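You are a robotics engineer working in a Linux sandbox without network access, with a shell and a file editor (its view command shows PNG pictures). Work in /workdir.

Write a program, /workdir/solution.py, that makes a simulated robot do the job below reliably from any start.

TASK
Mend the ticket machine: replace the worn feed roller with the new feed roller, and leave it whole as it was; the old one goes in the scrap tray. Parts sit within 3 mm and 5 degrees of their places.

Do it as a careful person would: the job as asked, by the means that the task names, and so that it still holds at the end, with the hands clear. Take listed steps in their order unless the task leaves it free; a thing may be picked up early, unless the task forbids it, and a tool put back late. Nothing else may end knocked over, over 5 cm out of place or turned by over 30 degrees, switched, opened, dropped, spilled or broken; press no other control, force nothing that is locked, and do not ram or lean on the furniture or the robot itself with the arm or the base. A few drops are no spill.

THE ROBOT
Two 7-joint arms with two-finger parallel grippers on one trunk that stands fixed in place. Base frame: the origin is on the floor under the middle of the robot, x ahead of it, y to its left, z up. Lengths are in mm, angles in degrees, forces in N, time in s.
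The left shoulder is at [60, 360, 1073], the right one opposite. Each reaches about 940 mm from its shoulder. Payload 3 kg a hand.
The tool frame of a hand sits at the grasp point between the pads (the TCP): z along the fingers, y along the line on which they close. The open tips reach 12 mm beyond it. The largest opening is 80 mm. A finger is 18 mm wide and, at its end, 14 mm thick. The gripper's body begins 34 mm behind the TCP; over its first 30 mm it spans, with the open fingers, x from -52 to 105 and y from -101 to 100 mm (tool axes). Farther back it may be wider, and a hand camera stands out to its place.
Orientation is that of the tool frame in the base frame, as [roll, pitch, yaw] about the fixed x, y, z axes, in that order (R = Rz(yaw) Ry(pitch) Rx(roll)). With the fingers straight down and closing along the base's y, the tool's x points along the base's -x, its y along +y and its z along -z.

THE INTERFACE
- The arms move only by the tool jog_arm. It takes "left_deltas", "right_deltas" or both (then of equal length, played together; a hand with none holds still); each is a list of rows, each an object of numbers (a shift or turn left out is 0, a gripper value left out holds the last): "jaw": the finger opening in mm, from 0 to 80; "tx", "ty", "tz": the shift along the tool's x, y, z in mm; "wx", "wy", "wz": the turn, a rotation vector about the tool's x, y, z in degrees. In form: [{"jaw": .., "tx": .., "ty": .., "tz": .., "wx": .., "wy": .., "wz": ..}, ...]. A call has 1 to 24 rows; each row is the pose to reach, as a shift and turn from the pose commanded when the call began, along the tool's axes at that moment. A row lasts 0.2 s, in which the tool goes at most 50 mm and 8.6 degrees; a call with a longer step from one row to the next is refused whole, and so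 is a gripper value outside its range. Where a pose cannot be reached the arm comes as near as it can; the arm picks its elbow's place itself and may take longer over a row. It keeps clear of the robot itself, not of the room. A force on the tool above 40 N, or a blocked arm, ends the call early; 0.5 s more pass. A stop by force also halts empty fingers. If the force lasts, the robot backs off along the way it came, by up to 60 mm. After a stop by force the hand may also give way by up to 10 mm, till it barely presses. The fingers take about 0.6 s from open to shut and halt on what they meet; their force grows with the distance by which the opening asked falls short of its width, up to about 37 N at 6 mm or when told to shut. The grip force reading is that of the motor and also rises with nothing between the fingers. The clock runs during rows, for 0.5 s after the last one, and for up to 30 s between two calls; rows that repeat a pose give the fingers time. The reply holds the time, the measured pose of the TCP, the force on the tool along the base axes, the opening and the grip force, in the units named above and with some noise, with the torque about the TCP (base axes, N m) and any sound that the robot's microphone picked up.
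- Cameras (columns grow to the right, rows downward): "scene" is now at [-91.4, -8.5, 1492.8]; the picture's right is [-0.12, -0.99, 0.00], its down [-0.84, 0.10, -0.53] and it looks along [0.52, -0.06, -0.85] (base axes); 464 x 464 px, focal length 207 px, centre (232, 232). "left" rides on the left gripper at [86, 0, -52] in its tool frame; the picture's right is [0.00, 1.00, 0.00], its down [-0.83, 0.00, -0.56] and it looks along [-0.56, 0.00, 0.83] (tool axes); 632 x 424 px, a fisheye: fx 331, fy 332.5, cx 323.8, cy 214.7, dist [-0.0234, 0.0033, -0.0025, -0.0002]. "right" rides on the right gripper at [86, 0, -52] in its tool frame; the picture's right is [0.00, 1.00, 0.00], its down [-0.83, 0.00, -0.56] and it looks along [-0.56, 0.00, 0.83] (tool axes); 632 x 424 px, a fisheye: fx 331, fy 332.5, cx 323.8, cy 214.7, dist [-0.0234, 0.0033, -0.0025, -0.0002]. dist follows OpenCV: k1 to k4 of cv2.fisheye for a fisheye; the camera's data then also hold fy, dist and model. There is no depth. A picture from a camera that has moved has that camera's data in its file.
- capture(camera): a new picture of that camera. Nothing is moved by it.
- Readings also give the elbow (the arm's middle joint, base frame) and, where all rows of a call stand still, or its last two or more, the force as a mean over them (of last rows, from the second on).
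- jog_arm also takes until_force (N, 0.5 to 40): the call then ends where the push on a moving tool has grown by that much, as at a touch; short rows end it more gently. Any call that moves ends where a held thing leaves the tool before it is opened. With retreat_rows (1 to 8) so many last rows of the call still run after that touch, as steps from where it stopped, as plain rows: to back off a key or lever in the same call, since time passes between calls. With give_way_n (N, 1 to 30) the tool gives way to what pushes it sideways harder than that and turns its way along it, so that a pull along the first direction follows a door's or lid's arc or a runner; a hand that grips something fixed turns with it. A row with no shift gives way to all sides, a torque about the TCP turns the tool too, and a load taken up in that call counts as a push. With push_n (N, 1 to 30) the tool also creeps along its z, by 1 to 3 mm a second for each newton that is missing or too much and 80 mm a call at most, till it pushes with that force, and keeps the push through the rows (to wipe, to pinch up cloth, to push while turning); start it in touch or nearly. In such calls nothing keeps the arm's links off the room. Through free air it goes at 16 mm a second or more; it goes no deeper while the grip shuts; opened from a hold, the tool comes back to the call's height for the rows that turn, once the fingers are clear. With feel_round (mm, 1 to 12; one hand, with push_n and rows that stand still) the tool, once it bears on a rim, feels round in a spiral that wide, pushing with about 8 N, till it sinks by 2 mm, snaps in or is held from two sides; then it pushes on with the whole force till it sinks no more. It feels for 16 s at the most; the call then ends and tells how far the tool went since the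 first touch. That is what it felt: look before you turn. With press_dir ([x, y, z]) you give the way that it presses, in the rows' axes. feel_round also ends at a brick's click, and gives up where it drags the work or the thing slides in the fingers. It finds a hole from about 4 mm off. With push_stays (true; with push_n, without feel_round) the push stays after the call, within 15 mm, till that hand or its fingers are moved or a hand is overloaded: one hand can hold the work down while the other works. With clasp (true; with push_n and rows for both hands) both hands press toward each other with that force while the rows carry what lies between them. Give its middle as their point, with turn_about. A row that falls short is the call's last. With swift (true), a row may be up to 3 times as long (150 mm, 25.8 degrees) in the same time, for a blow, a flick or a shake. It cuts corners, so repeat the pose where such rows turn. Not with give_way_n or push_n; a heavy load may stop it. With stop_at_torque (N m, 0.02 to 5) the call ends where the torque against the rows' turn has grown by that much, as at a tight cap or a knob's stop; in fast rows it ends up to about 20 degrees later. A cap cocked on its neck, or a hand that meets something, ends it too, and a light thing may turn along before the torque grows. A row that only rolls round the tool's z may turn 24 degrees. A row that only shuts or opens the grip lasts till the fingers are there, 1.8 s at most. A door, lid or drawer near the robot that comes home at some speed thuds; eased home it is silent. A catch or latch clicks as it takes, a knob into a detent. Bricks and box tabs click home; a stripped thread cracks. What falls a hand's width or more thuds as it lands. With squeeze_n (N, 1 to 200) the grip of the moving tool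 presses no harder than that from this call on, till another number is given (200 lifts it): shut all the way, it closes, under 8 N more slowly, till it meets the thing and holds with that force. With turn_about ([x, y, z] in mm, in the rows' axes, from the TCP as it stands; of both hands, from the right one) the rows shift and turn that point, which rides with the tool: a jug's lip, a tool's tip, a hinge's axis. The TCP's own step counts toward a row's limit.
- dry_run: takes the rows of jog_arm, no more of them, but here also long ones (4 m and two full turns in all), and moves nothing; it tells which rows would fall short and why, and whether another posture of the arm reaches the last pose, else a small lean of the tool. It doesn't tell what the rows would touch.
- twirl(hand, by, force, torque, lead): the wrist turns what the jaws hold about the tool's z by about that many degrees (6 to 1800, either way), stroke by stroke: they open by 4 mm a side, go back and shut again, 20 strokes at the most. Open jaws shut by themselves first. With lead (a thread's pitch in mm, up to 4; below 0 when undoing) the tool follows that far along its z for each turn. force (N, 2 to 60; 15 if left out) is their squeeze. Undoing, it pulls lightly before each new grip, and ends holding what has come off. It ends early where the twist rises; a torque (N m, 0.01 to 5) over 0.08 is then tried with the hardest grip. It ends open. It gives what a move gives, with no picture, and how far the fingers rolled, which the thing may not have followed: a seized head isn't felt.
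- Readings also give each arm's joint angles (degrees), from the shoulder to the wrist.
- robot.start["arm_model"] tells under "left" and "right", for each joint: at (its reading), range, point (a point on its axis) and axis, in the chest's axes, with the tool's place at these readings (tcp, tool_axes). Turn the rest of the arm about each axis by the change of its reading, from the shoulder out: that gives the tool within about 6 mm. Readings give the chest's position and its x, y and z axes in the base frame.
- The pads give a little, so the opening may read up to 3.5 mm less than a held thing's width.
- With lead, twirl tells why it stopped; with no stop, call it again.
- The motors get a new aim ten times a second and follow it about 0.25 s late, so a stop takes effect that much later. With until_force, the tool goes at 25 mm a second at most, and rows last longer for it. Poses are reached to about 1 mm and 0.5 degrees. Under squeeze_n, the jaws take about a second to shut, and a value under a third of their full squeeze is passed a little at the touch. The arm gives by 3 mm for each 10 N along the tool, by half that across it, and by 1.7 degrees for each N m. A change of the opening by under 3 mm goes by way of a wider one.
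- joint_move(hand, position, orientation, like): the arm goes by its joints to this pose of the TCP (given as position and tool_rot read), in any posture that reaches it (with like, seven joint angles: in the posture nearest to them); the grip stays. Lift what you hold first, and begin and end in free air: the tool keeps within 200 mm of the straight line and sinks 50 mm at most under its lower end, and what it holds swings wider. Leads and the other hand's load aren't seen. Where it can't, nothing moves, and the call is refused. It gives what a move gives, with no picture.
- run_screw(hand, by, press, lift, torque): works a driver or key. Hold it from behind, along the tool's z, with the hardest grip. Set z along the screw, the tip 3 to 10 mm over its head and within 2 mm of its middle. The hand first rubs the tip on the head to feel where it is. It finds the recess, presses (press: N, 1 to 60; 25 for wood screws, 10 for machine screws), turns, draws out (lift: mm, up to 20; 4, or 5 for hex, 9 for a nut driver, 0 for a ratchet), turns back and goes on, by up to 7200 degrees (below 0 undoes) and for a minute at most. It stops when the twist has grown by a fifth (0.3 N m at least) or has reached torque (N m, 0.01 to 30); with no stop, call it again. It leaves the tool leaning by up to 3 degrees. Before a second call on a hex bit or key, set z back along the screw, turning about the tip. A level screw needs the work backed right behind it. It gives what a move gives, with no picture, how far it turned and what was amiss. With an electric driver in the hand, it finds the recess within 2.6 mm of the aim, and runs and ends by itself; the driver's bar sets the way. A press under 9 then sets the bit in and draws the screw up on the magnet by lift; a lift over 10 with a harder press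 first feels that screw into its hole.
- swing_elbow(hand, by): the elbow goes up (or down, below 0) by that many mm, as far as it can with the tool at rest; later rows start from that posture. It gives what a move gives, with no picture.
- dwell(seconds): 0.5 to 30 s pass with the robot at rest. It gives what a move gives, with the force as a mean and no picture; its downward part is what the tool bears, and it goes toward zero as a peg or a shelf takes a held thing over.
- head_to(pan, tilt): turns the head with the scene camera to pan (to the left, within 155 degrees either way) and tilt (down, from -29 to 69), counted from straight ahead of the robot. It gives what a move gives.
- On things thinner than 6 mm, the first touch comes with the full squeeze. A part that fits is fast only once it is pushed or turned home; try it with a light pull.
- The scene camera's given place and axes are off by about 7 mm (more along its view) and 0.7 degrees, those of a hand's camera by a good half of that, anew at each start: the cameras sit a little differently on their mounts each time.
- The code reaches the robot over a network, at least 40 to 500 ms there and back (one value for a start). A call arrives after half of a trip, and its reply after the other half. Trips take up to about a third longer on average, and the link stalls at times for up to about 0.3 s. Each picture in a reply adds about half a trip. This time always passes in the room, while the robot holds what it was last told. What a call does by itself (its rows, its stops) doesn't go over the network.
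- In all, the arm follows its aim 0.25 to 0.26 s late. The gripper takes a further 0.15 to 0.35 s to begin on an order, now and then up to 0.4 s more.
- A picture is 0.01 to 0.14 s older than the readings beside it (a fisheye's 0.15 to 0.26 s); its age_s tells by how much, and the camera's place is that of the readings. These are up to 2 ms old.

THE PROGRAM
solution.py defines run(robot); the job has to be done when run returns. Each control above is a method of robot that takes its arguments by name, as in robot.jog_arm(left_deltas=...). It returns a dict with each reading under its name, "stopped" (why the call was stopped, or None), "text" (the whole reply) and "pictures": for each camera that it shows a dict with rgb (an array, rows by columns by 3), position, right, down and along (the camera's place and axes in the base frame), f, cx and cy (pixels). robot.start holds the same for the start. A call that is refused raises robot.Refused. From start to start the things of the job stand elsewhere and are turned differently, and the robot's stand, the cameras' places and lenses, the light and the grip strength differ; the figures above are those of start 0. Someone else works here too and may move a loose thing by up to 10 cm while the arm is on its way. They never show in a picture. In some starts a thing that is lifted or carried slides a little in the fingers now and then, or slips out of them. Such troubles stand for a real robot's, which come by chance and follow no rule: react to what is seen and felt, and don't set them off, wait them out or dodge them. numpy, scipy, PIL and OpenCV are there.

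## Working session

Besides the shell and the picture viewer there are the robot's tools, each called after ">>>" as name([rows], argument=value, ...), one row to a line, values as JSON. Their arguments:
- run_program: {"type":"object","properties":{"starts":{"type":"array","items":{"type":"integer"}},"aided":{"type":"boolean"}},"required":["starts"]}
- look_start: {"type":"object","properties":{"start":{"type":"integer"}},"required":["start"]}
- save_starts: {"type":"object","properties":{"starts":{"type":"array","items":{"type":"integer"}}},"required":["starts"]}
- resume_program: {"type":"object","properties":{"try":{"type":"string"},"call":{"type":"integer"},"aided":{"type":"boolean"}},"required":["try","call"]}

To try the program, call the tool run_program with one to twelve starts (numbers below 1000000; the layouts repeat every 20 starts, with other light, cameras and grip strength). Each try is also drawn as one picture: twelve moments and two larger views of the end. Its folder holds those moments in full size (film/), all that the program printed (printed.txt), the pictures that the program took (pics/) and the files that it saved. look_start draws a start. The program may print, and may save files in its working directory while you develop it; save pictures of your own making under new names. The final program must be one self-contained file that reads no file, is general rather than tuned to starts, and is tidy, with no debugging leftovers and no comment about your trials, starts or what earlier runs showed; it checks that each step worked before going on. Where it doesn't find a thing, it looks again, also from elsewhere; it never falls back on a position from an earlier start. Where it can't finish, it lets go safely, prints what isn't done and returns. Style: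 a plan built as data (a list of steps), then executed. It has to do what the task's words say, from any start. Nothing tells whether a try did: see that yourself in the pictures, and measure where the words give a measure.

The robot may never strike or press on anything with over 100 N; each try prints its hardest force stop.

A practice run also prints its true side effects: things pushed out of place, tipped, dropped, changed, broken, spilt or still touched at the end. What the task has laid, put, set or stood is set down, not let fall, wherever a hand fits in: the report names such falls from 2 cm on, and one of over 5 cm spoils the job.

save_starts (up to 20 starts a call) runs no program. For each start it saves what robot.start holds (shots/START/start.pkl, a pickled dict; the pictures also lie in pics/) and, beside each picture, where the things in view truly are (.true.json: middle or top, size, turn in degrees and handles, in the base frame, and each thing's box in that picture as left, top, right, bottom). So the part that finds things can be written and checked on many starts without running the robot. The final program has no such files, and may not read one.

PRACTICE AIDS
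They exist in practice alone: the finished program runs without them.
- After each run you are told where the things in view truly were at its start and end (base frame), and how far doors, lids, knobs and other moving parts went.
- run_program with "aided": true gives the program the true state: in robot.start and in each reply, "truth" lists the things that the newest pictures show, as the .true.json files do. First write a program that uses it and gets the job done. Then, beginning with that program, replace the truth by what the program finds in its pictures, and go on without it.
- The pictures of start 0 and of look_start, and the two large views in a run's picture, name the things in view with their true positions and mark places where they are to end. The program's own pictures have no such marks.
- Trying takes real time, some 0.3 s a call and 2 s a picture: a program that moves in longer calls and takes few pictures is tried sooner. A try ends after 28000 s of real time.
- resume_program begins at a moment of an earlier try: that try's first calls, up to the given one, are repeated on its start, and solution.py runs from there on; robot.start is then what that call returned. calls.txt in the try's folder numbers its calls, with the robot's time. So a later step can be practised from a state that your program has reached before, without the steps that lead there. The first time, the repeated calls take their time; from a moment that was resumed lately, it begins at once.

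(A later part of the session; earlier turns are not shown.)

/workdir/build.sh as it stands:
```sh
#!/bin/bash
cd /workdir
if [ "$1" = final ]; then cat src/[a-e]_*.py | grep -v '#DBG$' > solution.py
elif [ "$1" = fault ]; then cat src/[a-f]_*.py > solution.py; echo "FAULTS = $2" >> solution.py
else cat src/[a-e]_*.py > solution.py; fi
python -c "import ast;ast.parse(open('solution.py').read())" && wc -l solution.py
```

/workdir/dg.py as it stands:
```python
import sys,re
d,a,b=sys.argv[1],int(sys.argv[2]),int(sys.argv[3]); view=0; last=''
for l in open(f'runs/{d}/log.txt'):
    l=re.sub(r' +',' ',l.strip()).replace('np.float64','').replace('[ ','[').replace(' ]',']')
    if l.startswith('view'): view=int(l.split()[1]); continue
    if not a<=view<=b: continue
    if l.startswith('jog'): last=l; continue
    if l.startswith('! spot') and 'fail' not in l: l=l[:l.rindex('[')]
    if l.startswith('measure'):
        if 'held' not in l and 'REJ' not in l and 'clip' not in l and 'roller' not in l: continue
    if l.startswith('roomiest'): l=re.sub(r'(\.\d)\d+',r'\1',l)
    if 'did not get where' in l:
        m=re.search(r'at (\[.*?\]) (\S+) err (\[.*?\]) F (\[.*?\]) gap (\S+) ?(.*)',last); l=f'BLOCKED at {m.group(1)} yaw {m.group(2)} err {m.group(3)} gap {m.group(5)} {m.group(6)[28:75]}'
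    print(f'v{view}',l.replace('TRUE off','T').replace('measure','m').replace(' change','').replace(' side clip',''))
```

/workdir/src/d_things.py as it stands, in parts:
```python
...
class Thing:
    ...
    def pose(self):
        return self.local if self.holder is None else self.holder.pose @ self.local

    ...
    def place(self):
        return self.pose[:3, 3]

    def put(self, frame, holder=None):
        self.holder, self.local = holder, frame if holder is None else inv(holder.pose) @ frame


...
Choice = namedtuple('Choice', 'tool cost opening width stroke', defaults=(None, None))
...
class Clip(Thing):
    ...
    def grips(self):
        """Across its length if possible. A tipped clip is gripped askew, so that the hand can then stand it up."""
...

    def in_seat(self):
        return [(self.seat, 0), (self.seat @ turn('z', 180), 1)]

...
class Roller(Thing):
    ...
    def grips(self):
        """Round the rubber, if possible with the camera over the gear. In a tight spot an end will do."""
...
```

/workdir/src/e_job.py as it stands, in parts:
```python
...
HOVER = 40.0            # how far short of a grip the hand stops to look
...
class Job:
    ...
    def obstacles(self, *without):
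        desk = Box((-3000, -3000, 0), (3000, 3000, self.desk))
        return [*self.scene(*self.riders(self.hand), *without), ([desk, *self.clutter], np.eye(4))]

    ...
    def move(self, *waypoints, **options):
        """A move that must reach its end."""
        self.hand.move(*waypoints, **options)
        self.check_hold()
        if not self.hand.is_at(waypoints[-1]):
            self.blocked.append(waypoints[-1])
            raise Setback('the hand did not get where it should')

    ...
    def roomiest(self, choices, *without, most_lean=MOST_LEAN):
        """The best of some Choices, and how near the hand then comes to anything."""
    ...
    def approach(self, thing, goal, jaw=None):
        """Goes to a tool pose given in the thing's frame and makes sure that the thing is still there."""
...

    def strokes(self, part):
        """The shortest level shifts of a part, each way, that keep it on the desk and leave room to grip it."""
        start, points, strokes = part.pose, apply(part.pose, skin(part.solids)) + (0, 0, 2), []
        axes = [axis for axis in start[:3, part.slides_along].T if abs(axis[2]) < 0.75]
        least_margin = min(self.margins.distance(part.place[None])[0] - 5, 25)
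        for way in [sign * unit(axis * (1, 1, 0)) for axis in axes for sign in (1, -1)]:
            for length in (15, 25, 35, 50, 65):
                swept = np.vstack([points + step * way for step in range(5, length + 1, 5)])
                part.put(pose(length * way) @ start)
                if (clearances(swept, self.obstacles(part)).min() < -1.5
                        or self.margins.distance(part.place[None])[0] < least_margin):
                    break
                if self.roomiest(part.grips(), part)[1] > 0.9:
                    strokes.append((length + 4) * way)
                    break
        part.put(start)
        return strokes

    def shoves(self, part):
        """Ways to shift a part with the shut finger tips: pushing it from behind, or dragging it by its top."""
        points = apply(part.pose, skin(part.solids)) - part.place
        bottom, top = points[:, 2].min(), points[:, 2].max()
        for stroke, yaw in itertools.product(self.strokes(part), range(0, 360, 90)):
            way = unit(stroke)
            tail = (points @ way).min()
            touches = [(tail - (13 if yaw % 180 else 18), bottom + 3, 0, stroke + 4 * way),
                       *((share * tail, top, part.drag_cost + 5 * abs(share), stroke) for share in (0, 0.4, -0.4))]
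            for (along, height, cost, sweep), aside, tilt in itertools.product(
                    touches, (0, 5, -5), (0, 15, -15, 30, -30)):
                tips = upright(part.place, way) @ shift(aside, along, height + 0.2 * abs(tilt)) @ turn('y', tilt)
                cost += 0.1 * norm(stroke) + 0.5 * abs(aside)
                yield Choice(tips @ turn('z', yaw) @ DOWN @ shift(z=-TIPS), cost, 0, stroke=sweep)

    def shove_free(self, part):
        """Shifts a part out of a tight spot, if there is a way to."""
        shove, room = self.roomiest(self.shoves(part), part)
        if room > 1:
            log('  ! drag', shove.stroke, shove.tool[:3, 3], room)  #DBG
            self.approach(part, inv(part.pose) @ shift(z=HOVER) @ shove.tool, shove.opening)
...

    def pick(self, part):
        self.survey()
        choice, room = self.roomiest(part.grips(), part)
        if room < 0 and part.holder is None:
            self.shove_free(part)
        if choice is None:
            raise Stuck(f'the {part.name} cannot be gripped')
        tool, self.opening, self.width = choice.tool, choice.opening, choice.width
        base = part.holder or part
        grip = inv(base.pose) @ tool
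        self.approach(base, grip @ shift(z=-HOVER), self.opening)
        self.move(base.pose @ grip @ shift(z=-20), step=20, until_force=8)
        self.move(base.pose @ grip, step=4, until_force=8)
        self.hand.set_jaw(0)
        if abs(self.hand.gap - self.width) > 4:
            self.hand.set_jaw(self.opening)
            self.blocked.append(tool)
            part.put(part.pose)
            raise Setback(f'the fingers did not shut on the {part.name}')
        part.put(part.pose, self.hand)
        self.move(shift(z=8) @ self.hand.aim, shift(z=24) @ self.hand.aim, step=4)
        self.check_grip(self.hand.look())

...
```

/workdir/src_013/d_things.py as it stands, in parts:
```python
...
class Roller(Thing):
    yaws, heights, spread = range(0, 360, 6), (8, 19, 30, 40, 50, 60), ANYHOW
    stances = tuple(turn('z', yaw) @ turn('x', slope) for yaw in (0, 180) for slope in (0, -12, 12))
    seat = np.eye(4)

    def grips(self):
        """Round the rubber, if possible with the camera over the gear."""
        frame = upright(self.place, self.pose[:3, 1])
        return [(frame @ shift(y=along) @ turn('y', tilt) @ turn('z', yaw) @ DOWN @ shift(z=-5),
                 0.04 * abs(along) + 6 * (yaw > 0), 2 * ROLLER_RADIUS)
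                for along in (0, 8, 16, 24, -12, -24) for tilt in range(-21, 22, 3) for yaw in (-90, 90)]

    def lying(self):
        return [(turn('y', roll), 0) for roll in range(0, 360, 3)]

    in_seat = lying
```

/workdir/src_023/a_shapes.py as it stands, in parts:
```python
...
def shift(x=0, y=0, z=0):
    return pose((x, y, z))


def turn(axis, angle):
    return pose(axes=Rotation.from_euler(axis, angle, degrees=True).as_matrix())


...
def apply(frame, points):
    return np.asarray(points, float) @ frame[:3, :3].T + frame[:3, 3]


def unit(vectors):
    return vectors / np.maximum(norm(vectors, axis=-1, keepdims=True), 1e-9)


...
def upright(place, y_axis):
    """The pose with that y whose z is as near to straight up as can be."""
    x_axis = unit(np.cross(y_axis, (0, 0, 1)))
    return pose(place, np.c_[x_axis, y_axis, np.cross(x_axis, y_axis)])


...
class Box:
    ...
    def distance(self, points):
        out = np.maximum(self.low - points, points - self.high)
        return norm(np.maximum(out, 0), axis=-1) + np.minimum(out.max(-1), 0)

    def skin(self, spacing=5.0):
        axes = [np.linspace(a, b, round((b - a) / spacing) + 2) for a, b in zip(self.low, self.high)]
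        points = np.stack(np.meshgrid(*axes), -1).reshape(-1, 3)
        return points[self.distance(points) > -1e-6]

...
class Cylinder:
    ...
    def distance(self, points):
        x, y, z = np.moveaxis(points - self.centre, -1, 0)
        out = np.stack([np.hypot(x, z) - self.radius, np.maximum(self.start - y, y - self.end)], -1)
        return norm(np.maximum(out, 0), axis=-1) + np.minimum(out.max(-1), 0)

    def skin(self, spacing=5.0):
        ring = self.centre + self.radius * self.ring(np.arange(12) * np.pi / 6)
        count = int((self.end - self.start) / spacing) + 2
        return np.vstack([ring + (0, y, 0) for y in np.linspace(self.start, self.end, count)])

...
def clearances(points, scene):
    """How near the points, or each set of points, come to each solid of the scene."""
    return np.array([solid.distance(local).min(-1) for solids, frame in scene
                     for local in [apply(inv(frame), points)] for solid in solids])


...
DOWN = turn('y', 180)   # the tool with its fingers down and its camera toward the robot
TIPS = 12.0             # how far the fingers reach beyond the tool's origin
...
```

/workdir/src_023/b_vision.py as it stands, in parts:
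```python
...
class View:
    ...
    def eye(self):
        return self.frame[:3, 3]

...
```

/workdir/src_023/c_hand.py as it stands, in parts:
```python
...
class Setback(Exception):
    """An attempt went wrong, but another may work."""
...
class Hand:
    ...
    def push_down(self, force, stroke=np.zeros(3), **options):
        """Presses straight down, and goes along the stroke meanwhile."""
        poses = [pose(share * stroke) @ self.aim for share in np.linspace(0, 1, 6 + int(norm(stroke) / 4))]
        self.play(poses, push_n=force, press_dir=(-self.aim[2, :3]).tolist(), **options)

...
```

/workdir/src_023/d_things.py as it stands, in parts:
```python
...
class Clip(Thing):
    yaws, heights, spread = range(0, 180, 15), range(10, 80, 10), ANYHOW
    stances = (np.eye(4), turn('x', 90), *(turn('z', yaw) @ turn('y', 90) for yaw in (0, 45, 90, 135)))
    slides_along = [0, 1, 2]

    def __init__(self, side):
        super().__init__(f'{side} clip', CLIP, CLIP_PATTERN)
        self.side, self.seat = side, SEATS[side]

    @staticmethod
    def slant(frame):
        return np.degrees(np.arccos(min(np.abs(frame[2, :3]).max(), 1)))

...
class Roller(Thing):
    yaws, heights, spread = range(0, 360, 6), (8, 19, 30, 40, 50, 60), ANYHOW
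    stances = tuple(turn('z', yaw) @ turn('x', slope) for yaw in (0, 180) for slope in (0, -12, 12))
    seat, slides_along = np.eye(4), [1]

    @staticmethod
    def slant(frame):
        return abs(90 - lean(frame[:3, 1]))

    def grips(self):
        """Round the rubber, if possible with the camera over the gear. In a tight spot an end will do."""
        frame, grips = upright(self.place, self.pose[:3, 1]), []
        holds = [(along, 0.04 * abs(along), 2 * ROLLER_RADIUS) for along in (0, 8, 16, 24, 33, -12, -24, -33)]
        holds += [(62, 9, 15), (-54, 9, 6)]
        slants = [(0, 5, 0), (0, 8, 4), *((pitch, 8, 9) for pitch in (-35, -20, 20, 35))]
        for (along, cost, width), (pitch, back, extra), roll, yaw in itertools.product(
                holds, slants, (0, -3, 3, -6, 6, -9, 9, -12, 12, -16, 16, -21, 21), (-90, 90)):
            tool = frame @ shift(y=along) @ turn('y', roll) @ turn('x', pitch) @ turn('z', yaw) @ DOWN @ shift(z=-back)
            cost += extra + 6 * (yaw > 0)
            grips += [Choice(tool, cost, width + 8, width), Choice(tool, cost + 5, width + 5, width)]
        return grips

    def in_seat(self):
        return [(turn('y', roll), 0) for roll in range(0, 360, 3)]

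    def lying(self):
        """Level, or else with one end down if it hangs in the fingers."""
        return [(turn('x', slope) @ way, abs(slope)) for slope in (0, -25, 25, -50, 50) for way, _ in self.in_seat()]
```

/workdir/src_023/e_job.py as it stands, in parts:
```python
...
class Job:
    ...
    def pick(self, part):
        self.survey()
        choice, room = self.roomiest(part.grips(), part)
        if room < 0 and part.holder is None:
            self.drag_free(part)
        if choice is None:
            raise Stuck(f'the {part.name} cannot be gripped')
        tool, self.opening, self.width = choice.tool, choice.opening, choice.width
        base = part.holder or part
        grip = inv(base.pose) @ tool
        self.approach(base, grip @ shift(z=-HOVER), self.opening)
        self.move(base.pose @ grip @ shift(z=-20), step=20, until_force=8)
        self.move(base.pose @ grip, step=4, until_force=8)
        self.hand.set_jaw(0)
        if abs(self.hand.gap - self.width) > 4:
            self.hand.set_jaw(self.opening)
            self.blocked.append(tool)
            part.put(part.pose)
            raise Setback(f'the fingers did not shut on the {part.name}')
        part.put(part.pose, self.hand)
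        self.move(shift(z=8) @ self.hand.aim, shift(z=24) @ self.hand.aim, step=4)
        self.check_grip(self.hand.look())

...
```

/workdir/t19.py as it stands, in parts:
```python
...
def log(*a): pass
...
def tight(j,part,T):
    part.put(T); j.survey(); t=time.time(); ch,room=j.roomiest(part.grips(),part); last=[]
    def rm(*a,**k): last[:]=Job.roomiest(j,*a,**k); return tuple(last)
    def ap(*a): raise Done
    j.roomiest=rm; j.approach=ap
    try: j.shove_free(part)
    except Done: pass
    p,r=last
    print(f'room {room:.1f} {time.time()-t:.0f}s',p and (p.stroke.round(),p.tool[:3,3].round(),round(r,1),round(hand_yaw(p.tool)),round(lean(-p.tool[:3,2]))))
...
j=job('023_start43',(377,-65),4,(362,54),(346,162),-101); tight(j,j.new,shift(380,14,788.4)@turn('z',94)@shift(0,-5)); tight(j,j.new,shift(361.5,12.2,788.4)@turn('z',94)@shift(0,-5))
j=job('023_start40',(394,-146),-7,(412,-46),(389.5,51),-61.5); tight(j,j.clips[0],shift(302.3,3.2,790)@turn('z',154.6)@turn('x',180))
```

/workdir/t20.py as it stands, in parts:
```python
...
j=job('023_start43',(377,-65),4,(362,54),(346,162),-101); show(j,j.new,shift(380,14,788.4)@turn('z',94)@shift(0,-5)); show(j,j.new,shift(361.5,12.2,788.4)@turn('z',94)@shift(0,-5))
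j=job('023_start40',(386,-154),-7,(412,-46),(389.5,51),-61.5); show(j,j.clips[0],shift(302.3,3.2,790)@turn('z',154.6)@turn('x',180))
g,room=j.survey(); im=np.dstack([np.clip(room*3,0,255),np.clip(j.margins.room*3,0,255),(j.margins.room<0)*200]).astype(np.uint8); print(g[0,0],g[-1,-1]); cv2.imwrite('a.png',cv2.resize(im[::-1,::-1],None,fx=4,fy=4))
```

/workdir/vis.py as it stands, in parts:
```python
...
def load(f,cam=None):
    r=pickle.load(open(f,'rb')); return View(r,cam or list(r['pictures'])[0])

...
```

```bash
cd /workdir && python - <<'EOF'
p='src/e_job.py'; s=open(p).read()
a=s.index("    def strokes(self, part):"); b=s.index("    def pick(self, part):")
new='''    def strokes(self, part):
        """The shortest level shifts of a part, each way, that keep it on the desk and leave room to grip it."""
        start, points, strokes = part.pose, apply(part.pose, skin(part.solids)) + (0, 0, 2), []
        least_margin = min(self.margins.distance(part.place[None])[0] - 5, 25)
        for way in part.drag_ways():
            for length in (15, 25, 35, 50):
                swept = np.vstack([points + step * way for step in range(5, length + 1, 5)])
                part.put(pose(length * way) @ start)
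                if (clearances(swept, self.obstacles(part)).min() < -1.5
                        or self.margins.distance(part.place[None])[0] < least_margin):
                    break
                if self.roomiest(part.grips(), part)[1] > 0.9:
                    strokes.append((length + 4) * way)
                    break
        part.put(start)
        return strokes

    def drag_free(self, part):
        """Drags a part out of a tight spot, with the shut finger tips on its top, if there is a way to."""
        points, drags = apply(part.pose, skin(part.solids)) - part.place, []
        for stroke, share, aside, tilt, yaw in itertools.product(
                self.strokes(part), (0, 0.4, -0.4), (0, 5, -5), (0, 15, -15), range(0, 360, 45)):
            along, top = share * (points @ unit(stroke)).max(), points[:, 2].max() + 0.2 * abs(tilt)
            tips = upright(part.place, unit(stroke)) @ shift(aside, along, top) @ turn('y', tilt) @ turn('z', yaw)
            cost = 0.1 * norm(stroke) + 5 * abs(share) + 0.5 * abs(aside)
            drags.append(Choice(tips @ DOWN @ shift(z=-TIPS), cost, 0, stroke=stroke))
        drag, room = self.roomiest(drags, part)
        if room > 1:
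            log('  ! drag', drag.stroke, drag.tool[:3, 3], room)  #DBG
            self.approach(part, inv(part.pose) @ shift(z=HOVER) @ drag.tool, drag.opening)
            self.move(shift(z=7) @ drag.tool, step=3, until_force=4)
            self.hand.move(shift(z=-6) @ drag.tool, step=1.5, until_force=2)
            self.hand.push_down(4, drag.stroke)
            self.hand.move(shift(z=10) @ self.hand.aim, step=5)
            part.put(pose(drag.stroke) @ part.pose)
            raise Setback(f'the {part.name} had to be dragged free')

'''
s=s[:a]+new+s[b:]
s=s.replace("self.shove_free(part)","self.drag_free(part)")
open(p,'w').write(s)
s=open('src_023/d_things.py').read()
s=s.replace("    slides_along = [0, 1, 2]\n","").replace("    seat, slides_along = np.eye(4), [1]\n","    seat = np.eye(4)\n")
s=s.replace('''    def in_seat(self):
        return [(self.seat, 0)''','''    def drag_ways(self):
        side = self.pose[:3, np.argmin(np.abs(self.pose[2, :3]))]
        return [apply(turn('z', yaw), unit(side * (1, 1, 0))) for yaw in range(0, 360, 45)]

    def in_seat(self):
        return [(self.seat, 0)''')
s=s.replace('''    def in_seat(self):
        return [(turn('y', roll)''','''    def drag_ways(self):
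        return [sign * unit(self.pose[:3, 1] * (1, 1, 0)) for sign in (1, -1)]

    def in_seat(self):
        return [(turn('y', roll)''')
open('src/d_things.py','w').write(s)
s=open('t19.py').read()
s=s.replace("j.shove_free","j.drag_free").replace("(394,-146)","(386,-154)")
open('t19.py','w').write(s)
EOF
./build.sh; time python t19.py
```

```text
1316 solution.py
[405.02 133.22 780.  ] 0.48
[462.09 240.56 780.  ] 0.48
[543.43 201.48 780.  ] 0.39
[506.13 264.05 780.  ] 0.38
room -2.3 17s (array([-19.,  -1.,   0.]), array([484., -52., 814.]), np.float64(6.3), -86, 0)
room -2.6 16s (array([ 26., -12.,   0.]), array([440., -45., 814.]), np.float64(4.4), -25, 0)
room 0.0 8s (array([19.,  0.,  0.]), array([450., -68., 815.]), np.float64(1.8), -90, 15)
room -1.7 13s (array([ -2., -19.,   0.]), array([ 548., -114.,  849.]), np.float64(6.9), -7, 0)
room -1.5 14s (array([-19.,   1.,   0.]), array([568.,  28., 809.]), np.float64(5.5), -94, 0)
room -2.1 39s (array([-29.,  -1.,   0.]), array([455., -20., 809.]), np.float64(1.8), -88, 0)
room -3.2 39s (array([-39.,  -1.,  -0.]), array([465., -17., 811.]), np.float64(1.5), -88, 15)
--
room -14.9 48s (array([-54.,  -4.,   0.]), array([384.,  22., 811.]), np.float64(5.4), -86, 15)
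room -12.0 39s (array([-29.,  -2.,   0.]), array([366.,  21., 811.]), np.float64(4.9), -86, 15)
room -1.2 5s (array([ 10., -27.,   0.]), array([302.,   3., 812.]), np.float64(4.2), -70, 0)
real	4m3.178s
user	3m52.386s
sys	0m10.910s
```

```bash
cd /workdir && ./build.sh fault "[[('drop','new roller',1,(0.3,0.45))]]"
```

```text
1357 solution.py
```

>>> run_program(starts=[43,46,47,48], aided=true)

```text
start 43: the program ran to its end; ended at 364 s after 120 calls; force stops 0; side effects: none; picture: runs/024_start43/film.png
truly, at the start (base frame, mm): ticket machine middle [377.0, -65.0, 824.0], turned -86.0 degrees; new feed roller middle [362.0, 54.0, 799.0], turned -90.0 degrees; bearing clip middle [339.0, -18.0, 846.0], turned -86.0 degrees; bearing clip middle [346.0, -117.0, 846.0], turned -86.0 degrees; worn feed roller middle [341.0, -63.0, 831.0], turned 4.0 degrees; kiosk scrap top [346.0, 162.0, 784.0], turned -101.0 degrees; rubber stamp middle [610.0, -310.0, 909.0], turned -80.0 degrees; parcel scale tare button middle [526.0, -100.0, 844.0], slid to -0.0 (shut 0.0, open 2.0); parcel scale middle [645.0, -40.0, 970.0], turned -90.0 degrees; ink pad middle [630.0, -450.0, 878.0], turned -90.0 degrees; scrap tray middle [346.0, 162.0, 791.0], turned -101.0 degrees; stapler arm middle [870.0, -372.0, 911.0], turned to -0.0 degrees (shut 0.0, open 9.0)
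truly, at the end (base frame, mm): ticket machine middle [377.0, -65.0, 824.0], turned -86.0 degrees; new feed roller middle [454.0, 317.0, 789.0], turned -175.0 degrees; bearing clip middle [463.0, 240.0, 790.0], turned -90.0 degrees; bearing clip middle [406.0, 301.0, 790.0], turned -90.0 degrees; worn feed roller middle [347.0, 162.0, 793.0], turned 79.0 degrees; kiosk scrap top [346.0, 162.0, 784.0], turned -101.0 degrees; scrap tray middle [346.0, 162.0, 791.0], turned -101.0 degrees; marker pen middle [550.0, -620.0, 879.0], turned -20.0 degrees; ink pad middle [630.0, -450.0, 878.0], turned -90.0 degrees; rubber stamp middle [610.0, -310.0, 909.0], turned -80.0 degrees; calculator middle [670.0, -720.0, 880.0], turned -98.0 degrees
truly, parts that move: parcel scale tare button slides from 0 (shut) to 2 (open) mm: -0 at the start, -0 to -0 on the way, -0 at the end; stapler arm turns from 0 (shut) to 9 (open) degrees: -0 at the start, -0 to -0 on the way, -0 at the end
faults [('drop', 'new roller', 1, (0.3, 0.45))]
injected drop: trying again
the new roller had to be dragged free: trying again
the hand did not get where it should: trying again
the hand did not get where it should: trying again
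the hand did not get where it should: trying again
the hand did not get where it should: trying again
the hand did not get where it should: trying again
the hand did not get where it should: trying again
the hand did not get where it should: trying again
the hand did not get where it should: trying again
the hand did not get where it should: trying again
the hand did not get where it should: trying again
Stopped: the new roller did not get to the machine.
Not done: fit the new roller; put the far side clip back; put the gear side clip back; see that every part is in its place.

start 46: the program ran to its end; ended at 353 s after 154 calls; force stops 0; side effects: none; picture: runs/024_start46/film.png
truly, at the start (base frame, mm): ticket machine middle [475.0, -166.0, 824.0], turned -92.0 degrees; new feed roller middle [462.0, -46.0, 799.0], turned -90.0 degrees; bearing clip middle [442.0, -115.0, 846.0], turned -92.0 degrees; bearing clip middle [438.0, -214.0, 846.0], turned -92.0 degrees; worn feed roller middle [440.0, -159.0, 831.0], turned -2.0 degrees; kiosk scrap top [475.0, 47.0, 784.0], turned -78.0 degrees; scrap tray middle [475.0, 47.0, 791.0], turned -78.0 degrees; rubber stamp middle [710.0, -410.0, 909.0], turned -80.0 degrees; parcel scale tare button middle [626.0, -200.0, 844.0], slid to -0.0 (shut 0.0, open 2.0); parcel scale middle [745.0, -140.0, 970.0], turned -90.0 degrees
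truly, at the end (base frame, mm): ticket machine middle [475.0, -166.0, 824.0], turned -92.0 degrees; new feed roller middle [440.0, -160.0, 831.0], turned 178.0 degrees; bearing clip middle [442.0, -115.0, 846.0], turned -92.0 degrees; bearing clip middle [438.0, -214.0, 846.0], turned -92.0 degrees; worn feed roller middle [475.0, 49.0, 793.0], turned -78.0 degrees; kiosk scrap top [476.0, 48.0, 784.0], turned -78.0 degrees; scrap tray middle [476.0, 48.0, 791.0], turned -78.0 degrees; parcel scale tare button middle [626.0, -200.0, 844.0], slid to -0.0 (shut 0.0, open 2.0); parcel scale middle [745.0, -140.0, 970.0], turned -90.0 degrees; rubber stamp middle [710.0, -410.0, 909.0], turned -80.0 degrees; ink pad middle [730.0, -550.0, 878.0], turned -90.0 degrees; marker pen middle [650.0, -720.0, 879.0], turned -20.0 degrees
truly, parts that move: parcel scale tare button slides from 0 (shut) to 2 (open) mm: -0 at the start, -0 to -0 on the way, -0 at the end
faults [('drop', 'new roller', 1, (0.3, 0.45))]
injected drop: trying again
Done: the new roller is clipped in, and the worn one is in the scrap tray.

start 47: the program ran to its end; ended at 426 s after 172 calls; force stops 0; side effects: none; picture: runs/024_start47/film.png
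truly, at the start (base frame, mm): ticket machine middle [469.0, -179.0, 824.0], turned -93.0 degrees; new feed roller middle [462.0, -46.0, 799.0], turned -90.0 degrees; bearing clip middle [437.0, -128.0, 846.0], turned -93.0 degrees; bearing clip middle [432.0, -226.0, 846.0], turned -93.0 degrees; worn feed roller middle [434.0, -172.0, 831.0], turned -3.0 degrees; kiosk scrap top [528.0, 59.0, 784.0], turned -79.0 degrees; scrap tray middle [528.0, 59.0, 791.0], turned -79.0 degrees; parcel scale tare button middle [626.0, -200.0, 844.0], slid to -0.0 (shut 0.0, open 2.0); rubber stamp middle [710.0, -410.0, 909.0], turned -80.0 degrees; parcel scale middle [745.0, -140.0, 970.0], turned -90.0 degrees
truly, at the end (base frame, mm): ticket machine middle [467.0, -176.0, 824.0], turned -95.0 degrees; new feed roller middle [432.0, -168.0, 831.0], turned 175.0 degrees; bearing clip middle [436.0, -124.0, 846.0], turned -94.0 degrees; bearing clip middle [428.0, -223.0, 846.0], turned -94.0 degrees; worn feed roller middle [528.0, 59.0, 792.0], turned -79.0 degrees; kiosk scrap top [528.0, 59.0, 784.0], turned -79.0 degrees; scrap tray middle [528.0, 59.0, 791.0], turned -79.0 degrees; parcel scale middle [745.0, -140.0, 970.0], turned -90.0 degrees; parcel scale tare button middle [626.0, -200.0, 844.0], slid to -0.0 (shut 0.0, open 2.0); rubber stamp middle [710.0, -410.0, 909.0], turned -80.0 degrees; ink pad middle [730.0, -550.0, 878.0], turned -90.0 degrees; marker pen middle [650.0, -720.0, 879.0], turned -20.0 degrees
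truly, parts that move: parcel scale tare button slides from 0 (shut) to 2 (open) mm: -0 at the start, -0 to -0 on the way, -0 at the end
faults [('drop', 'new roller', 1, (0.3, 0.45))]
the gear side clip is not in the fingers: trying again
injected drop: trying again
Done: the new roller is clipped in, and the worn one is in the scrap tray.

start 48: the program ran to its end; ended at 317 s after 138 calls; force stops 0; side effects: none; picture: runs/024_start48/film.png
truly, at the start (base frame, mm): ticket machine middle [542.0, -64.0, 824.0], turned -86.0 degrees; new feed roller middle [562.0, 54.0, 799.0], turned -90.0 degrees; bearing clip middle [504.0, -17.0, 846.0], turned -86.0 degrees; bearing clip middle [510.0, -116.0, 846.0], turned -86.0 degrees; worn feed roller middle [506.0, -61.0, 831.0], turned 4.0 degrees; kiosk scrap top [596.0, 182.0, 784.0], turned -70.0 degrees; parcel scale tare button middle [726.0, -100.0, 844.0], slid to -0.0 (shut 0.0, open 2.0); scrap tray middle [596.0, 182.0, 791.0], turned -70.0 degrees; rubber stamp middle [810.0, -310.0, 909.0], turned -80.0 degrees
truly, at the end (base frame, mm): ticket machine middle [541.0, -64.0, 824.0], turned -87.0 degrees; new feed roller middle [507.0, -61.0, 831.0], turned -177.0 degrees; bearing clip middle [504.0, -16.0, 846.0], turned -87.0 degrees; bearing clip middle [509.0, -115.0, 846.0], turned -88.0 degrees; worn feed roller middle [596.0, 181.0, 793.0], turned -70.0 degrees; kiosk scrap top [596.0, 181.0, 784.0], turned -70.0 degrees; scrap tray middle [596.0, 181.0, 791.0], turned -70.0 degrees; parcel scale middle [845.0, -40.0, 970.0], turned -90.0 degrees; parcel scale tare button middle [726.0, -100.0, 844.0], slid to -0.0 (shut 0.0, open 2.0)
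truly, parts that move: parcel scale tare button slides from 0 (shut) to 2 (open) mm: -0 at the start, -0 to -0 on the way, -0 at the end
faults [('drop', 'new roller', 1, (0.3, 0.45))]
injected drop: trying again
Done: the new roller is clipped in, and the worn one is in the scrap tray.
```

```bash
cd /workdir && sed -n '/! drag/,$p' runs/024_start43/log.txt | grep -v "^   view" | cut -c1-300 | head -50; cat runs/024_start43/calls.txt | tail -12 | cut -c1-200
```

```text
  ! drag [-18.99   0.52   0.  ] [359.85  19.06 811.65] 3.1605391602812745
   jog 6 0 {} t 230.8 at [361.6  19.2 851.3] -91.8 err [0.27 1.75 0.29 0.06 0.3  0.24] F [-0.6, -0.8, -0.5] gap 0.0  
  measure 0.89 change [ 0.61 -0.13  0.    0.   -0.   -0.09] new roller [354.9  16.7 788.4] yaw 88.4 lean 90 TRUE off [-0.1  0.7 -0.6] yaw -91.0 tilt 90 
   jog 12 None {'until_force': 4} t 234.7 at [358.8  19.2 819.5] -91.8 err [-0.11 -1.05 -0.85  0.06 -0.2   0.24] F [0.1, 0.2, -0.3] gap 0.0  
   jog 10 None {'until_force': 2} t 237.3 at [360.   18.6 809.2] -91.3 err [-1.36  0.17 -3.31 -0.07 -0.2  -0.25] F [0.6, -0.4, 1.0] gap 0.0 stopped in row 9 (left hand): the force on the tool changed by as much as was asked; the commanded pose now lies on the row's line, as far along as the tool got
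   jog 10 None {'push_n': 4, 'press_dir': [0.26218917864086466, -1.1102230246251565e-16, 0.9650164944723114]} t 240.1 at [341.5  19.3 808.9] -91.3 err [ 0.27  0.49  0.24 -0.1  -0.   -0.  ] F [1.8, -0.5, 3.8] gap 0.0  
   jog 4 None {} t 241.7 at [341.2  19.2 817.3] -91.3 err [ 0.32 -0.3   1.57  0.1   0.    0.  ] F [-0.2, -1.0, 0.3] gap 0.0  
  ! setback the new roller had to be dragged free
   jog 5 None {} t 243.5 at [341.5  30.5 855.6] -91.3 err [ 1.02 -0.07  0.86  0.05  0.    0.  ] F [-0.5, -0.1, 0.1] gap 0.0  
   jog 10 None {} t 246.3 at [ 343.    31.3 1009.7] -91.3 err [1.28 1.45 0.08 0.02 0.   0.  ] F [0.5, 0.3, -0.5] gap 0.0  
   jog 18 80 {} t 251.9 at [ 382.9  -60.9 1025.4] -0.2 err [-1.   -1.05  0.15 -0.16 -0.1   0.08] F [-0.7, 0.6, -0.6] gap 80.1  
   jog 8 80 {} t 254.9 at [ 380.2   91.9 1026.4] -0.2 err [ 1.8   1.75  0.83 -0.16 -0.1   0.08] F [-0.5, 0.7, -0.8] gap 80.1  
  measure 0.95 change [0.13 0.11 0.   0.   0.   0.  ] ticket machine [377.  -65.6 824.1] yaw 3.9 lean 0 TRUE off [-0.  -0.6  0.1] yaw -86.0 tilt 0 
  measure 0.97 change [0.   0.14 0.   0.   0.   0.17] scrap tray [346.6 161.6 791.1] yaw 78.8 lean 0 TRUE off [ 0.6 -0.4  0.1] yaw -101.0 tilt 0 
  ! spot 0.83 0.66 new roller [343.4  15.7 788.1] yaw 88.6 lean 90 TRUE off [ 0.4 -0.3  0.1] yaw -91.0 tilt 90 [0.83 0.83 0.83 0.83 0.83 0.83 0.69 0.69 0.69 0.67 0.69 0.69 0.46 0.47 0.47 0.45 0.35 0.44 0.54 0.39 0.47 0.48 0.53 0.41 0.12 0.13 0.06 0.08 0.19 0.17 0.1  0.15 0.15 0.18 0.15 0.  ]
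   jog 7 80 {} t 274.8 at [387.3  12.2 938.7] 0.2 err [ 2.05 -1.59  1.78 -0.08  0.1  -0.33] F [-0.5, 1.0, 0.3] gap 80.1  
   jog 10 80 {} t 278.2 at [264.1  12.1 921.1] 0.1 err [-0.32 -1.69 -1.1   0.25 -0.   -0.19] F [0.0, 0.1, -0.5] gap 80.1  
   jog 17 80 {} t 283.4 at [346.4  59.7 937.6] -90.0 err [-0.63 -0.29  0.49  0.1  -0.1   0.  ] F [0.4, -0.3, 1.2] gap 80.1  
  ! spot 0.76 0.64 new roller [343.5  15.9 788.3] yaw 88.5 lean 90 TRUE off [ 0.5 -0.1  0.3] yaw -91.0 tilt 90 [0.76 0.76 0.76 0.76 0.76 0.75 0.62 0.62 0.62 0.62 0.62 0.62 0.76 0.76]
  roomiest 21.7 1.6 (20, -1, (18, 23, 15, None))
   jog 17 23 {} t 306.4 at [271.6  19.  835.4] -1.6 err [-1.8   1.3  -1.21 -0.06  0.08  0.13] F [-0.1, -0.1, -0.3] gap 22.7  
  measure 0.8 change [ 0.05  0.79 -0.    0.    0.    0.11] new roller [342.7  15.9 788.3] yaw 88.6 lean 90 TRUE off [-0.3 -0.1  0.3] yaw -91.0 tilt 90 
   jog 3 None {'until_force': 8} t 309.0 at [276.7  17.5 814.7] -1.6 err [-0.37  0.02  0.27 -0.02  0.08  0.23] F [-0.7, -1.0, 0.0] gap 22.7  
   jog 6 None {'until_force': 8} t 311.0 at [283.4  16.1 795.9] -1.6 err [-0.35 -1.22  0.24 -0.02  0.08  0.23] F [-0.6, 0.1, -0.7] gap 22.7  
   jog 4 0 {} t 312.8 at [283.3  16.1 796. ] -1.3 err [-0.11 -0.61 -0.01 -0.11  0.04 -0.17] F [-0.7, 0.2, 0.9] gap 11.8  
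   jog 8 None {} t 315.2 at [283.   17.1 818.6] -1.3 err [ 0.72  0.68  1.21 -0.06  0.02 -0.08] F [-0.6, -0.6, -0.7] gap 11.8  
  measure 0.89 change [-0.79 -1.02  0.68 -0.44 -0.5  -1.28] held new roller [343.4  17.3 811. ] yaw 90.0 lean 90 TRUE off [0.4 0.3 0. ] yaw -90.0 tilt 90
  free place [470.03 356.03 780.11] 70.76722405181653 141.8731828077456
  roomiest 2.0 2.0 (19, -91, (0, 23, None, None))
   jog 20 None {} t 325.4 at [435.6 351.6 827.4] -75.6 err [ 0.81 -1.59 -0.68  0.01  0.07 -0.02] F [-0.2, -0.2, -0.3] gap 11.8  
   jog 6 None {} t 326.8 at [454.1 391.6 821.3] -84.4 err [-28.4  -15.1   10.12  -2.82   0.05  -6.28] F [0.6, -0.5, -0.3] gap 11.8  
  ! setback the hand did not get where it should
   jog 5 None {} t 328.2 at [454.6 389.  829.2] -84.4 err [ 1.53  0.12 12.29 -0.37 -0.    0.09] F [0.3, -0.4, -0.5] gap 11.8  
  ! setback the hand did not get where it should
   jog 6 None {} t 329.6 at [453.5 388.2 836.4] -83.8 err [ 3.6  -1.38 12.28 -0.73  0.11 -0.38] F [0.0, 0.3, -1.1] gap 11.8  
  ! setback the hand did not get where it should
   jog 6 None {} t 331.2 at [452.2 387.  846.3] -83.7 err [ 2.33 -1.69  9.84 -0.57  0.1   0.1 ] F [-0.2, 0.1, -0.5] gap 11.8  
  ! setback the hand did not get where it should
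   jog 6 None {} t 332.6 at [451.5 387.9 852.4] -83.7 err [ 5.48 -1.1  12.78 -0.43 -0.01  0.19] F [0.1, -0.1, -0.2] gap 11.8  
  ! setback the hand did not get where it should
   jog 6 None {} t 334.1 at [450.8 386.3 858.5] -83.2 err [ 3.13 -1.49 13.57 -0.6   0.01 -0.28] F [-0.6, 1.2, -1.3] gap 11.8  
  ! setback the hand did not get where it should
   jog 5 None {} t 335.5 at [449.8 384.9 867.1] -83.1 err [ 2.53 -1.76 11.11 -0.67  0.09  0.1 ] F [-0.3, -0.3, -0.9] gap 11.8  
  ! setback the hand did not get where it should
   jog 5 None {} t 336.9 at [448.6 384.8 874.7] -83.1 err [ 4.07 -2.   11.6  -0.47 -0.01  0.09] F [0.0, -0.5, -0.5] gap 11.8  
  ! setback the hand did not get where it should
   jog 6 None {} t 338.3 at [447.3 383.3 880.6] -82.6 err [ 3.32 -2.49 13.62 -0.7   0.62 -0.23] F [0.4, 0.7, -1.1] gap 11.8  
  ! setback the hand did not get where it should
   jog 5 None {} t 339.5 at [447.  382.7 885.1] -82.6 err [ 4.38 -1.65 14.79 -0.44 -0.02  0.19] F [0.0, -0.1, -0.8] gap 11.8  
  ! setback the hand did not get where it should
109 334.1 s jog_arm
110 335.5 s jog_arm
111 336.9 s jog_arm
112 338.3 s jog_arm
113 339.5 s jog_arm
114 344.3 s jog_arm
115 349.2 s jog_arm
116 354.0 s jog_arm
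117 358.7 s jog_arm
118 360.5 s jog_arm
119 362.3 s jog_arm
120 363.8 s jog_arm
```

```bash
cd /workdir && python dg.py 024_start47 0 200 | cut -c1-200 | head -50; for d in runs/024_*; do echo $d; grep -E "^   jog|! press " $d/log.txt | grep -oE "(snap|pop|thud)[a-z, ]*$|! press " | tr '\n' '|'; echo; done
```

```text
v0 ! faults [('drop', 'new roller', 1, (0.3, 0.45))]
v0 find the ticket machine
v4 find the scrap tray
v4 ! spot 0.95 0.97 scrap tray [527.9 59.3 791.1] yaw -79.4 lean 0 T [-0.1 0.3 0.1] yaw -79.0 tilt 0 
v4 find the new roller
v4 ! spot 0.99 0.87 new roller [461.7 -46.4 799.1] yaw 89.8 lean 90 T [-0.3 -0.4 0.1] yaw -90.0 tilt 90 
v4 m 0.99 [0.01 0. 0. 0. 0. 0.06] new roller [461.7 -46.4 799.1] yaw 89.9 lean 90 T [-0.3 -0.4 0.1] yaw -90.0 tilt 90
v4 take the gear off
v4 roomiest 7.1 3.0 (0, -93, ((6.6), (48.8), (32.8), None))
v6 m 1.0 [-0.91 0.02 0.4 0.16 0.32 -0.15] held gear [438. -128.4 869.1] yaw -3.1 lean 0 T [-0. -0.4 -0.9] yaw -93.0 tilt 0
v6 free place [402.65 130.87 780.09] 71.21797525905943 260.76809620810593
v6 roomiest 0.2 4.5 (0, -90, ((0.1), (48.8), None, None))
v6 ! setback the gear is not in the fingers
v8 ! hollow -0.0606557 None
v8 ! spot 1.0 1.0 gear [413. 49.8 789.3] yaw -0.8 lean 1 T [0. -0.2 -0.7] yaw -91.0 tilt 0 
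v11 ! hollow -0.048431147 None
v11 ! spot 1.0 0.98 gear [413.2 50.1 789.7] yaw -1.0 lean 1 T [0.2 0.1 -0.3] yaw -91.0 tilt 0 
v11 take the far off
v11 roomiest 6.7 11.6 (0, -93, ((6.6), (48.8), (32.8), None))
v13 m 1.0 [-0.07 0.07 1.28 0.25 1.76 -0.06] held far [432.2 -227.4 869.2] yaw -2.9 lean 2 T [0.2 -0.4 0.2] yaw -93.0 tilt 0
v13 free place [398.57 126.65 780.09] 70.76722405181653 261.19724347703215
v13 roomiest 0.5 4.6 (2, -90, ((0.2), (48.8), None, None))
v14 m 1.0 [-0.41 0. 0.1 0.03 0.1 -0.01] held far [398.6 126.5 814.7] yaw -0.2 lean 1 T [0.6 -0.5 -0.3] yaw -90.0 tilt 2
v14 down -0.1
v15 m 1.0 [-0.28 0.24 -0.37 -0.01 -0.09 0.17] far [398.7 126.4 789.8] yaw 0.1 lean 1 T [-0.3 -0.6 -0.2] yaw -90.0 tilt 0
v15 lay the worn roller in the scrap tray
v15 roomiest 0.9 2.6 (3, -93, (0.0, 24.8, 16.8, None))
v17 m 0.89 [-0.1 -0.05 0.38 0. 0.17 0.02] held worn roller [434.5 -171.7 855.] yaw -3.4 lean 90 T [0.5 -0.7 0.] yaw -3.0 tilt 90
v17 roomiest 2.3 1.6 (0, -170, (0, 24.8, None, None))
v18 m 0.87 [0.09 -0.01 1.16 0. -0.29 0.03] held worn roller [528.2 58.9 825.6] yaw -79.7 lean 90 T [0.2 -0.1 -0.4] yaw -82.0 tilt 89
v18 down -0.1
v19 m 0.93 [0.22 -0.01 0.01 0.12 0.01 -0.04] worn roller [527.6 58.8 792.4] yaw -79.2 lean 90 T [-0.4 -0.2 0.4] yaw -79.0 tilt 90
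v19 fit the new roller
v19 roomiest 0.6 4.5 (6, 0, (0.0, 24.8, 16.8, None))
v20 m 0.91 [0.07 -0.45 0. 0. 0. 0.] new roller [462.1 -46.4 799.1] yaw 89.9 lean 90 T [0.1 -0.4 0.1] yaw -90.0 tilt 90
v21 m 0.86 [0.01 0.24 0.16 0. 0.03 0.09] held new roller [462.5 -45.4 823.1] yaw 89.8 lean 90 T [0.5 0.6 0.1] yaw -90.0 tilt 90
v21 roomiest 0.9 2.6 (3, -93, (0, 24.8, None, None))
v21 ! injected drop new roller [454.49 -93.63 886.3]
v21 ! setback injected drop
v23 ! spot 0.8 0.84 new roller [434. -89.7 787.9] yaw 102.1 lean 90 T [0. 0.3 -0.1] yaw -78.0 tilt 90 
v26 ! spot 0.83 0.84 new roller [434.1 -89.6 788.4] yaw 102.0 lean 90 T [0.1 0.4 0.4] yaw -78.0 tilt 90 
v26 roomiest 19.5 0.9 (6, 12, (13, 23, 15, None))
v27 m 0.93 [0.3 0.06 0. 0. -0. -0.] new roller [434. -89.3 788.4] yaw 102.0 lean 90 T [-0. 0.7 0.4] yaw -78.0 tilt 90
v28 m 0.81 [-0.65 0.05 0.53 0. -0.03 0.12] held new roller [434.1 -89.2 812.6] yaw 101.9 lean 90 T [1.1 0.8 -0.4] yaw -78.0 tilt 90
v28 roomiest 109.9 -1.0 (15, -93, (0, 23, None, None))
v28 free place [478.62 155.13 780.09] 70.8801805866774 228.56071403458645
v28 roomiest 0.1 4.5 (0, -90, (0, 23, None, None))
v29 m 0.89 [-0.67 -0.07 0.61 0. -0.32 -0.04] held new roller [479.4 159.7 812.6] yaw 0.4 lean 90 T [0.4 -1.3 -0.4] yaw -180.0 tilt 90
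v29 down -0.9
v30 m 0.96 [-0.12 1.21 0.55 0.4 0. -0.09] new roller [478.1 161.9 788.1] yaw -0.1 lean 90 T [0.1 -0.1 0.1] yaw 180.0 tilt 90
runs/024_start43
pop|pop|
runs/024_start46
pop|pop|snap|snap|
runs/024_start47
pop|pop|snap|snap|
runs/024_start48
pop|pop|snap|snap|
```

```bash
cd /workdir && ls runs/024_start43/film; tail -22 runs/024_start43/log.txt | cut -c1-220; python - <<'EOF'
import pickle,glob
fs=sorted(glob.glob('runs/024_start43/v*.pkl'))
for f in fs[-9:]:
    d=pickle.load(open(f,'rb')); print(f[-7:],d['time'],d['left_position'],d['left_tool_rot'],d['left_joint angles'],d['left_elbow'])
d=pickle.load(open('shots/0/start.pkl','rb'))
for j in d['arm_model']['left']['joints'] if 'joints' in d['arm_model']['left'] else d['arm_model']['left']: print(j)
EOF
```

```text
00_0s.png
01_21s.png
02_42s.png
03_66s.png
04_83s.png
05_109s.png
06_125s.png
07_157s.png
08_189s.png
09_275s.png
10_326s.png
11_364s.png
   jog 6 None {} t 332.6 at [451.5 387.9 852.4] -83.7 err [ 5.48 -1.1  12.78 -0.43 -0.01  0.19] F [0.1, -0.1, -0.2] gap 11.8  
  ! setback the hand did not get where it should
   jog 6 None {} t 334.1 at [450.8 386.3 858.5] -83.2 err [ 3.13 -1.49 13.57 -0.6   0.01 -0.28] F [-0.6, 1.2, -1.3] gap 11.8  
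  ! setback the hand did not get where it should
   jog 5 None {} t 335.5 at [449.8 384.9 867.1] -83.1 err [ 2.53 -1.76 11.11 -0.67  0.09  0.1 ] F [-0.3, -0.3, -0.9] gap 11.8  
  ! setback the hand did not get where it should
   jog 5 None {} t 336.9 at [448.6 384.8 874.7] -83.1 err [ 4.07 -2.   11.6  -0.47 -0.01  0.09] F [0.0, -0.5, -0.5] gap 11.8  
  ! setback the hand did not get where it should
   jog 6 None {} t 338.3 at [447.3 383.3 880.6] -82.6 err [ 3.32 -2.49 13.62 -0.7   0.62 -0.23] F [0.4, 0.7, -1.1] gap 11.8  
  ! setback the hand did not get where it should
   jog 5 None {} t 339.5 at [447.  382.7 885.1] -82.6 err [ 4.38 -1.65 14.79 -0.44 -0.02  0.19] F [0.0, -0.1, -0.8] gap 11.8  
  ! setback the hand did not get where it should
  ! STUCK the new roller did not get to the machine
  free place [394.03 240.03 780.11] 53.36665625650534 204.0
  roomiest 7.3 2.0 (19, -181, (3, 23, None, None))
   jog 18 None {} t 344.3 at [447.  376.6 881.2] -85.9 err [ -34.4  -136.1   -51.27  -34.91    5.28  -88.8 ] F [-0.1, 0.4, -0.1] gap 11.8  
   jog 20 None {'until_force': 3} t 349.2 at [447.8 377.  853.2] -85.9 err [-0.21  0.99 -1.72  0.    0.    0.  ] F [-0.2, -0.7, -0.8] gap 11.8  
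   jog 20 None {'until_force': 3} t 354.0 at [446.4 377.7 822.3] -85.9 err [ 0.85 -0.45 -1.04 -0.   -0.1  -0.01] F [0.3, 0.6, 0.0] gap 11.8  
   jog 20 None {'until_force': 3} t 358.7 at [447.  376.8 796.5] -85.8 err [-1.28  0.46 -4.46  0.   -0.3  -0.03] F [0.1, -0.1, 0.7] gap 11.8 stopped in row 19 (left hand): the force on the tool changed by as much as was 
   jog 4 23 {} t 360.5 at [447.1 376.8 797. ] -85.9 err [-0.16  0.15 -0.46  0.1   0.1   0.01] F [1.5, -0.1, 1.5] gap 23.1  
   jog 5 None {} t 362.3 at [441.5 389.  834.1] -85.8 err [-0.18 -1.09  0.33 -0.05 -0.05 -0.01] F [0.1, 0.4, 0.3] gap 23.0  
   jog 11 None {} t 363.8 at [441.8 389.4 880.6] -85.8 err [ 41.69 -12.55 121.98  -0.59   0.06   0.1 ] F [0.8, 0.2, -0.4] gap 23.0  
v23.pkl 197.6 [359.7, 60.9, 939.0] [-180.0, -1.8, 89.9] [39.7, -8.3, 5.6, 149.8, -0.7, 39.7, -44.3] [81.6, 332.6, 1397.8]
v24.pkl 230.8 [361.6, 19.2, 851.3] [180.0, 14.7, 88.2] [40.4, 8.5, 10.5, 150.1, 38.3, 13.1, -78.0] [145.1, 265.6, 1374.4]
v25.pkl 251.9 [382.9, -60.9, 1025.4] [179.9, -33.9, 179.9] [21.2, 15.2, 25.1, 106.8, 17.6, 84.0, 41.0] [191.7, 272.0, 1358.5]
v26.pkl 254.9 [380.2, 91.9, 1026.4] [179.9, -33.9, 179.9] [12.8, -1.9, 19.0, 126.2, 17.5, 85.7, 25.4] [119.1, 318.8, 1391.2]
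v27.pkl 274.8 [387.3, 12.2, 938.7] [179.7, -34.1, -179.6] [17.6, 14.4, 22.2, 120.8, 16.6, 73.4, 32.1] [194.5, 283.8, 1361.7]
v28.pkl 278.2 [264.1, 12.1, 921.1] [-179.7, 14.0, -179.8] [23.4, -14.3, 40.7, 159.4, -7.3, 25.2, 70.4] [23.6, 316.9, 1393.9]
v29.pkl 283.4 [346.4, 59.7, 937.6] [-179.9, -1.9, 90.0] [38.3, -9.4, 8.6, 151.2, 0.3, 39.6, -43.4] [78.0, 332.4, 1398.3]
v30.pkl 306.4 [271.6, 19.0, 835.4] [179.9, 19.7, 178.4] [32.6, 6.4, 22.5, 154.6, -68.7, 19.5, 118.6] [135.0, 271.5, 1379.8]
v31.pkl 315.2 [283.0, 17.1, 818.6] [179.9, 19.7, 178.7] [103.8, 14.4, -48.0, 154.9, -53.0, 7.2, 108.7] [89.0, 216.6, 1367.5]
at
range
point
axis
slides
tcp
tool_axes
```

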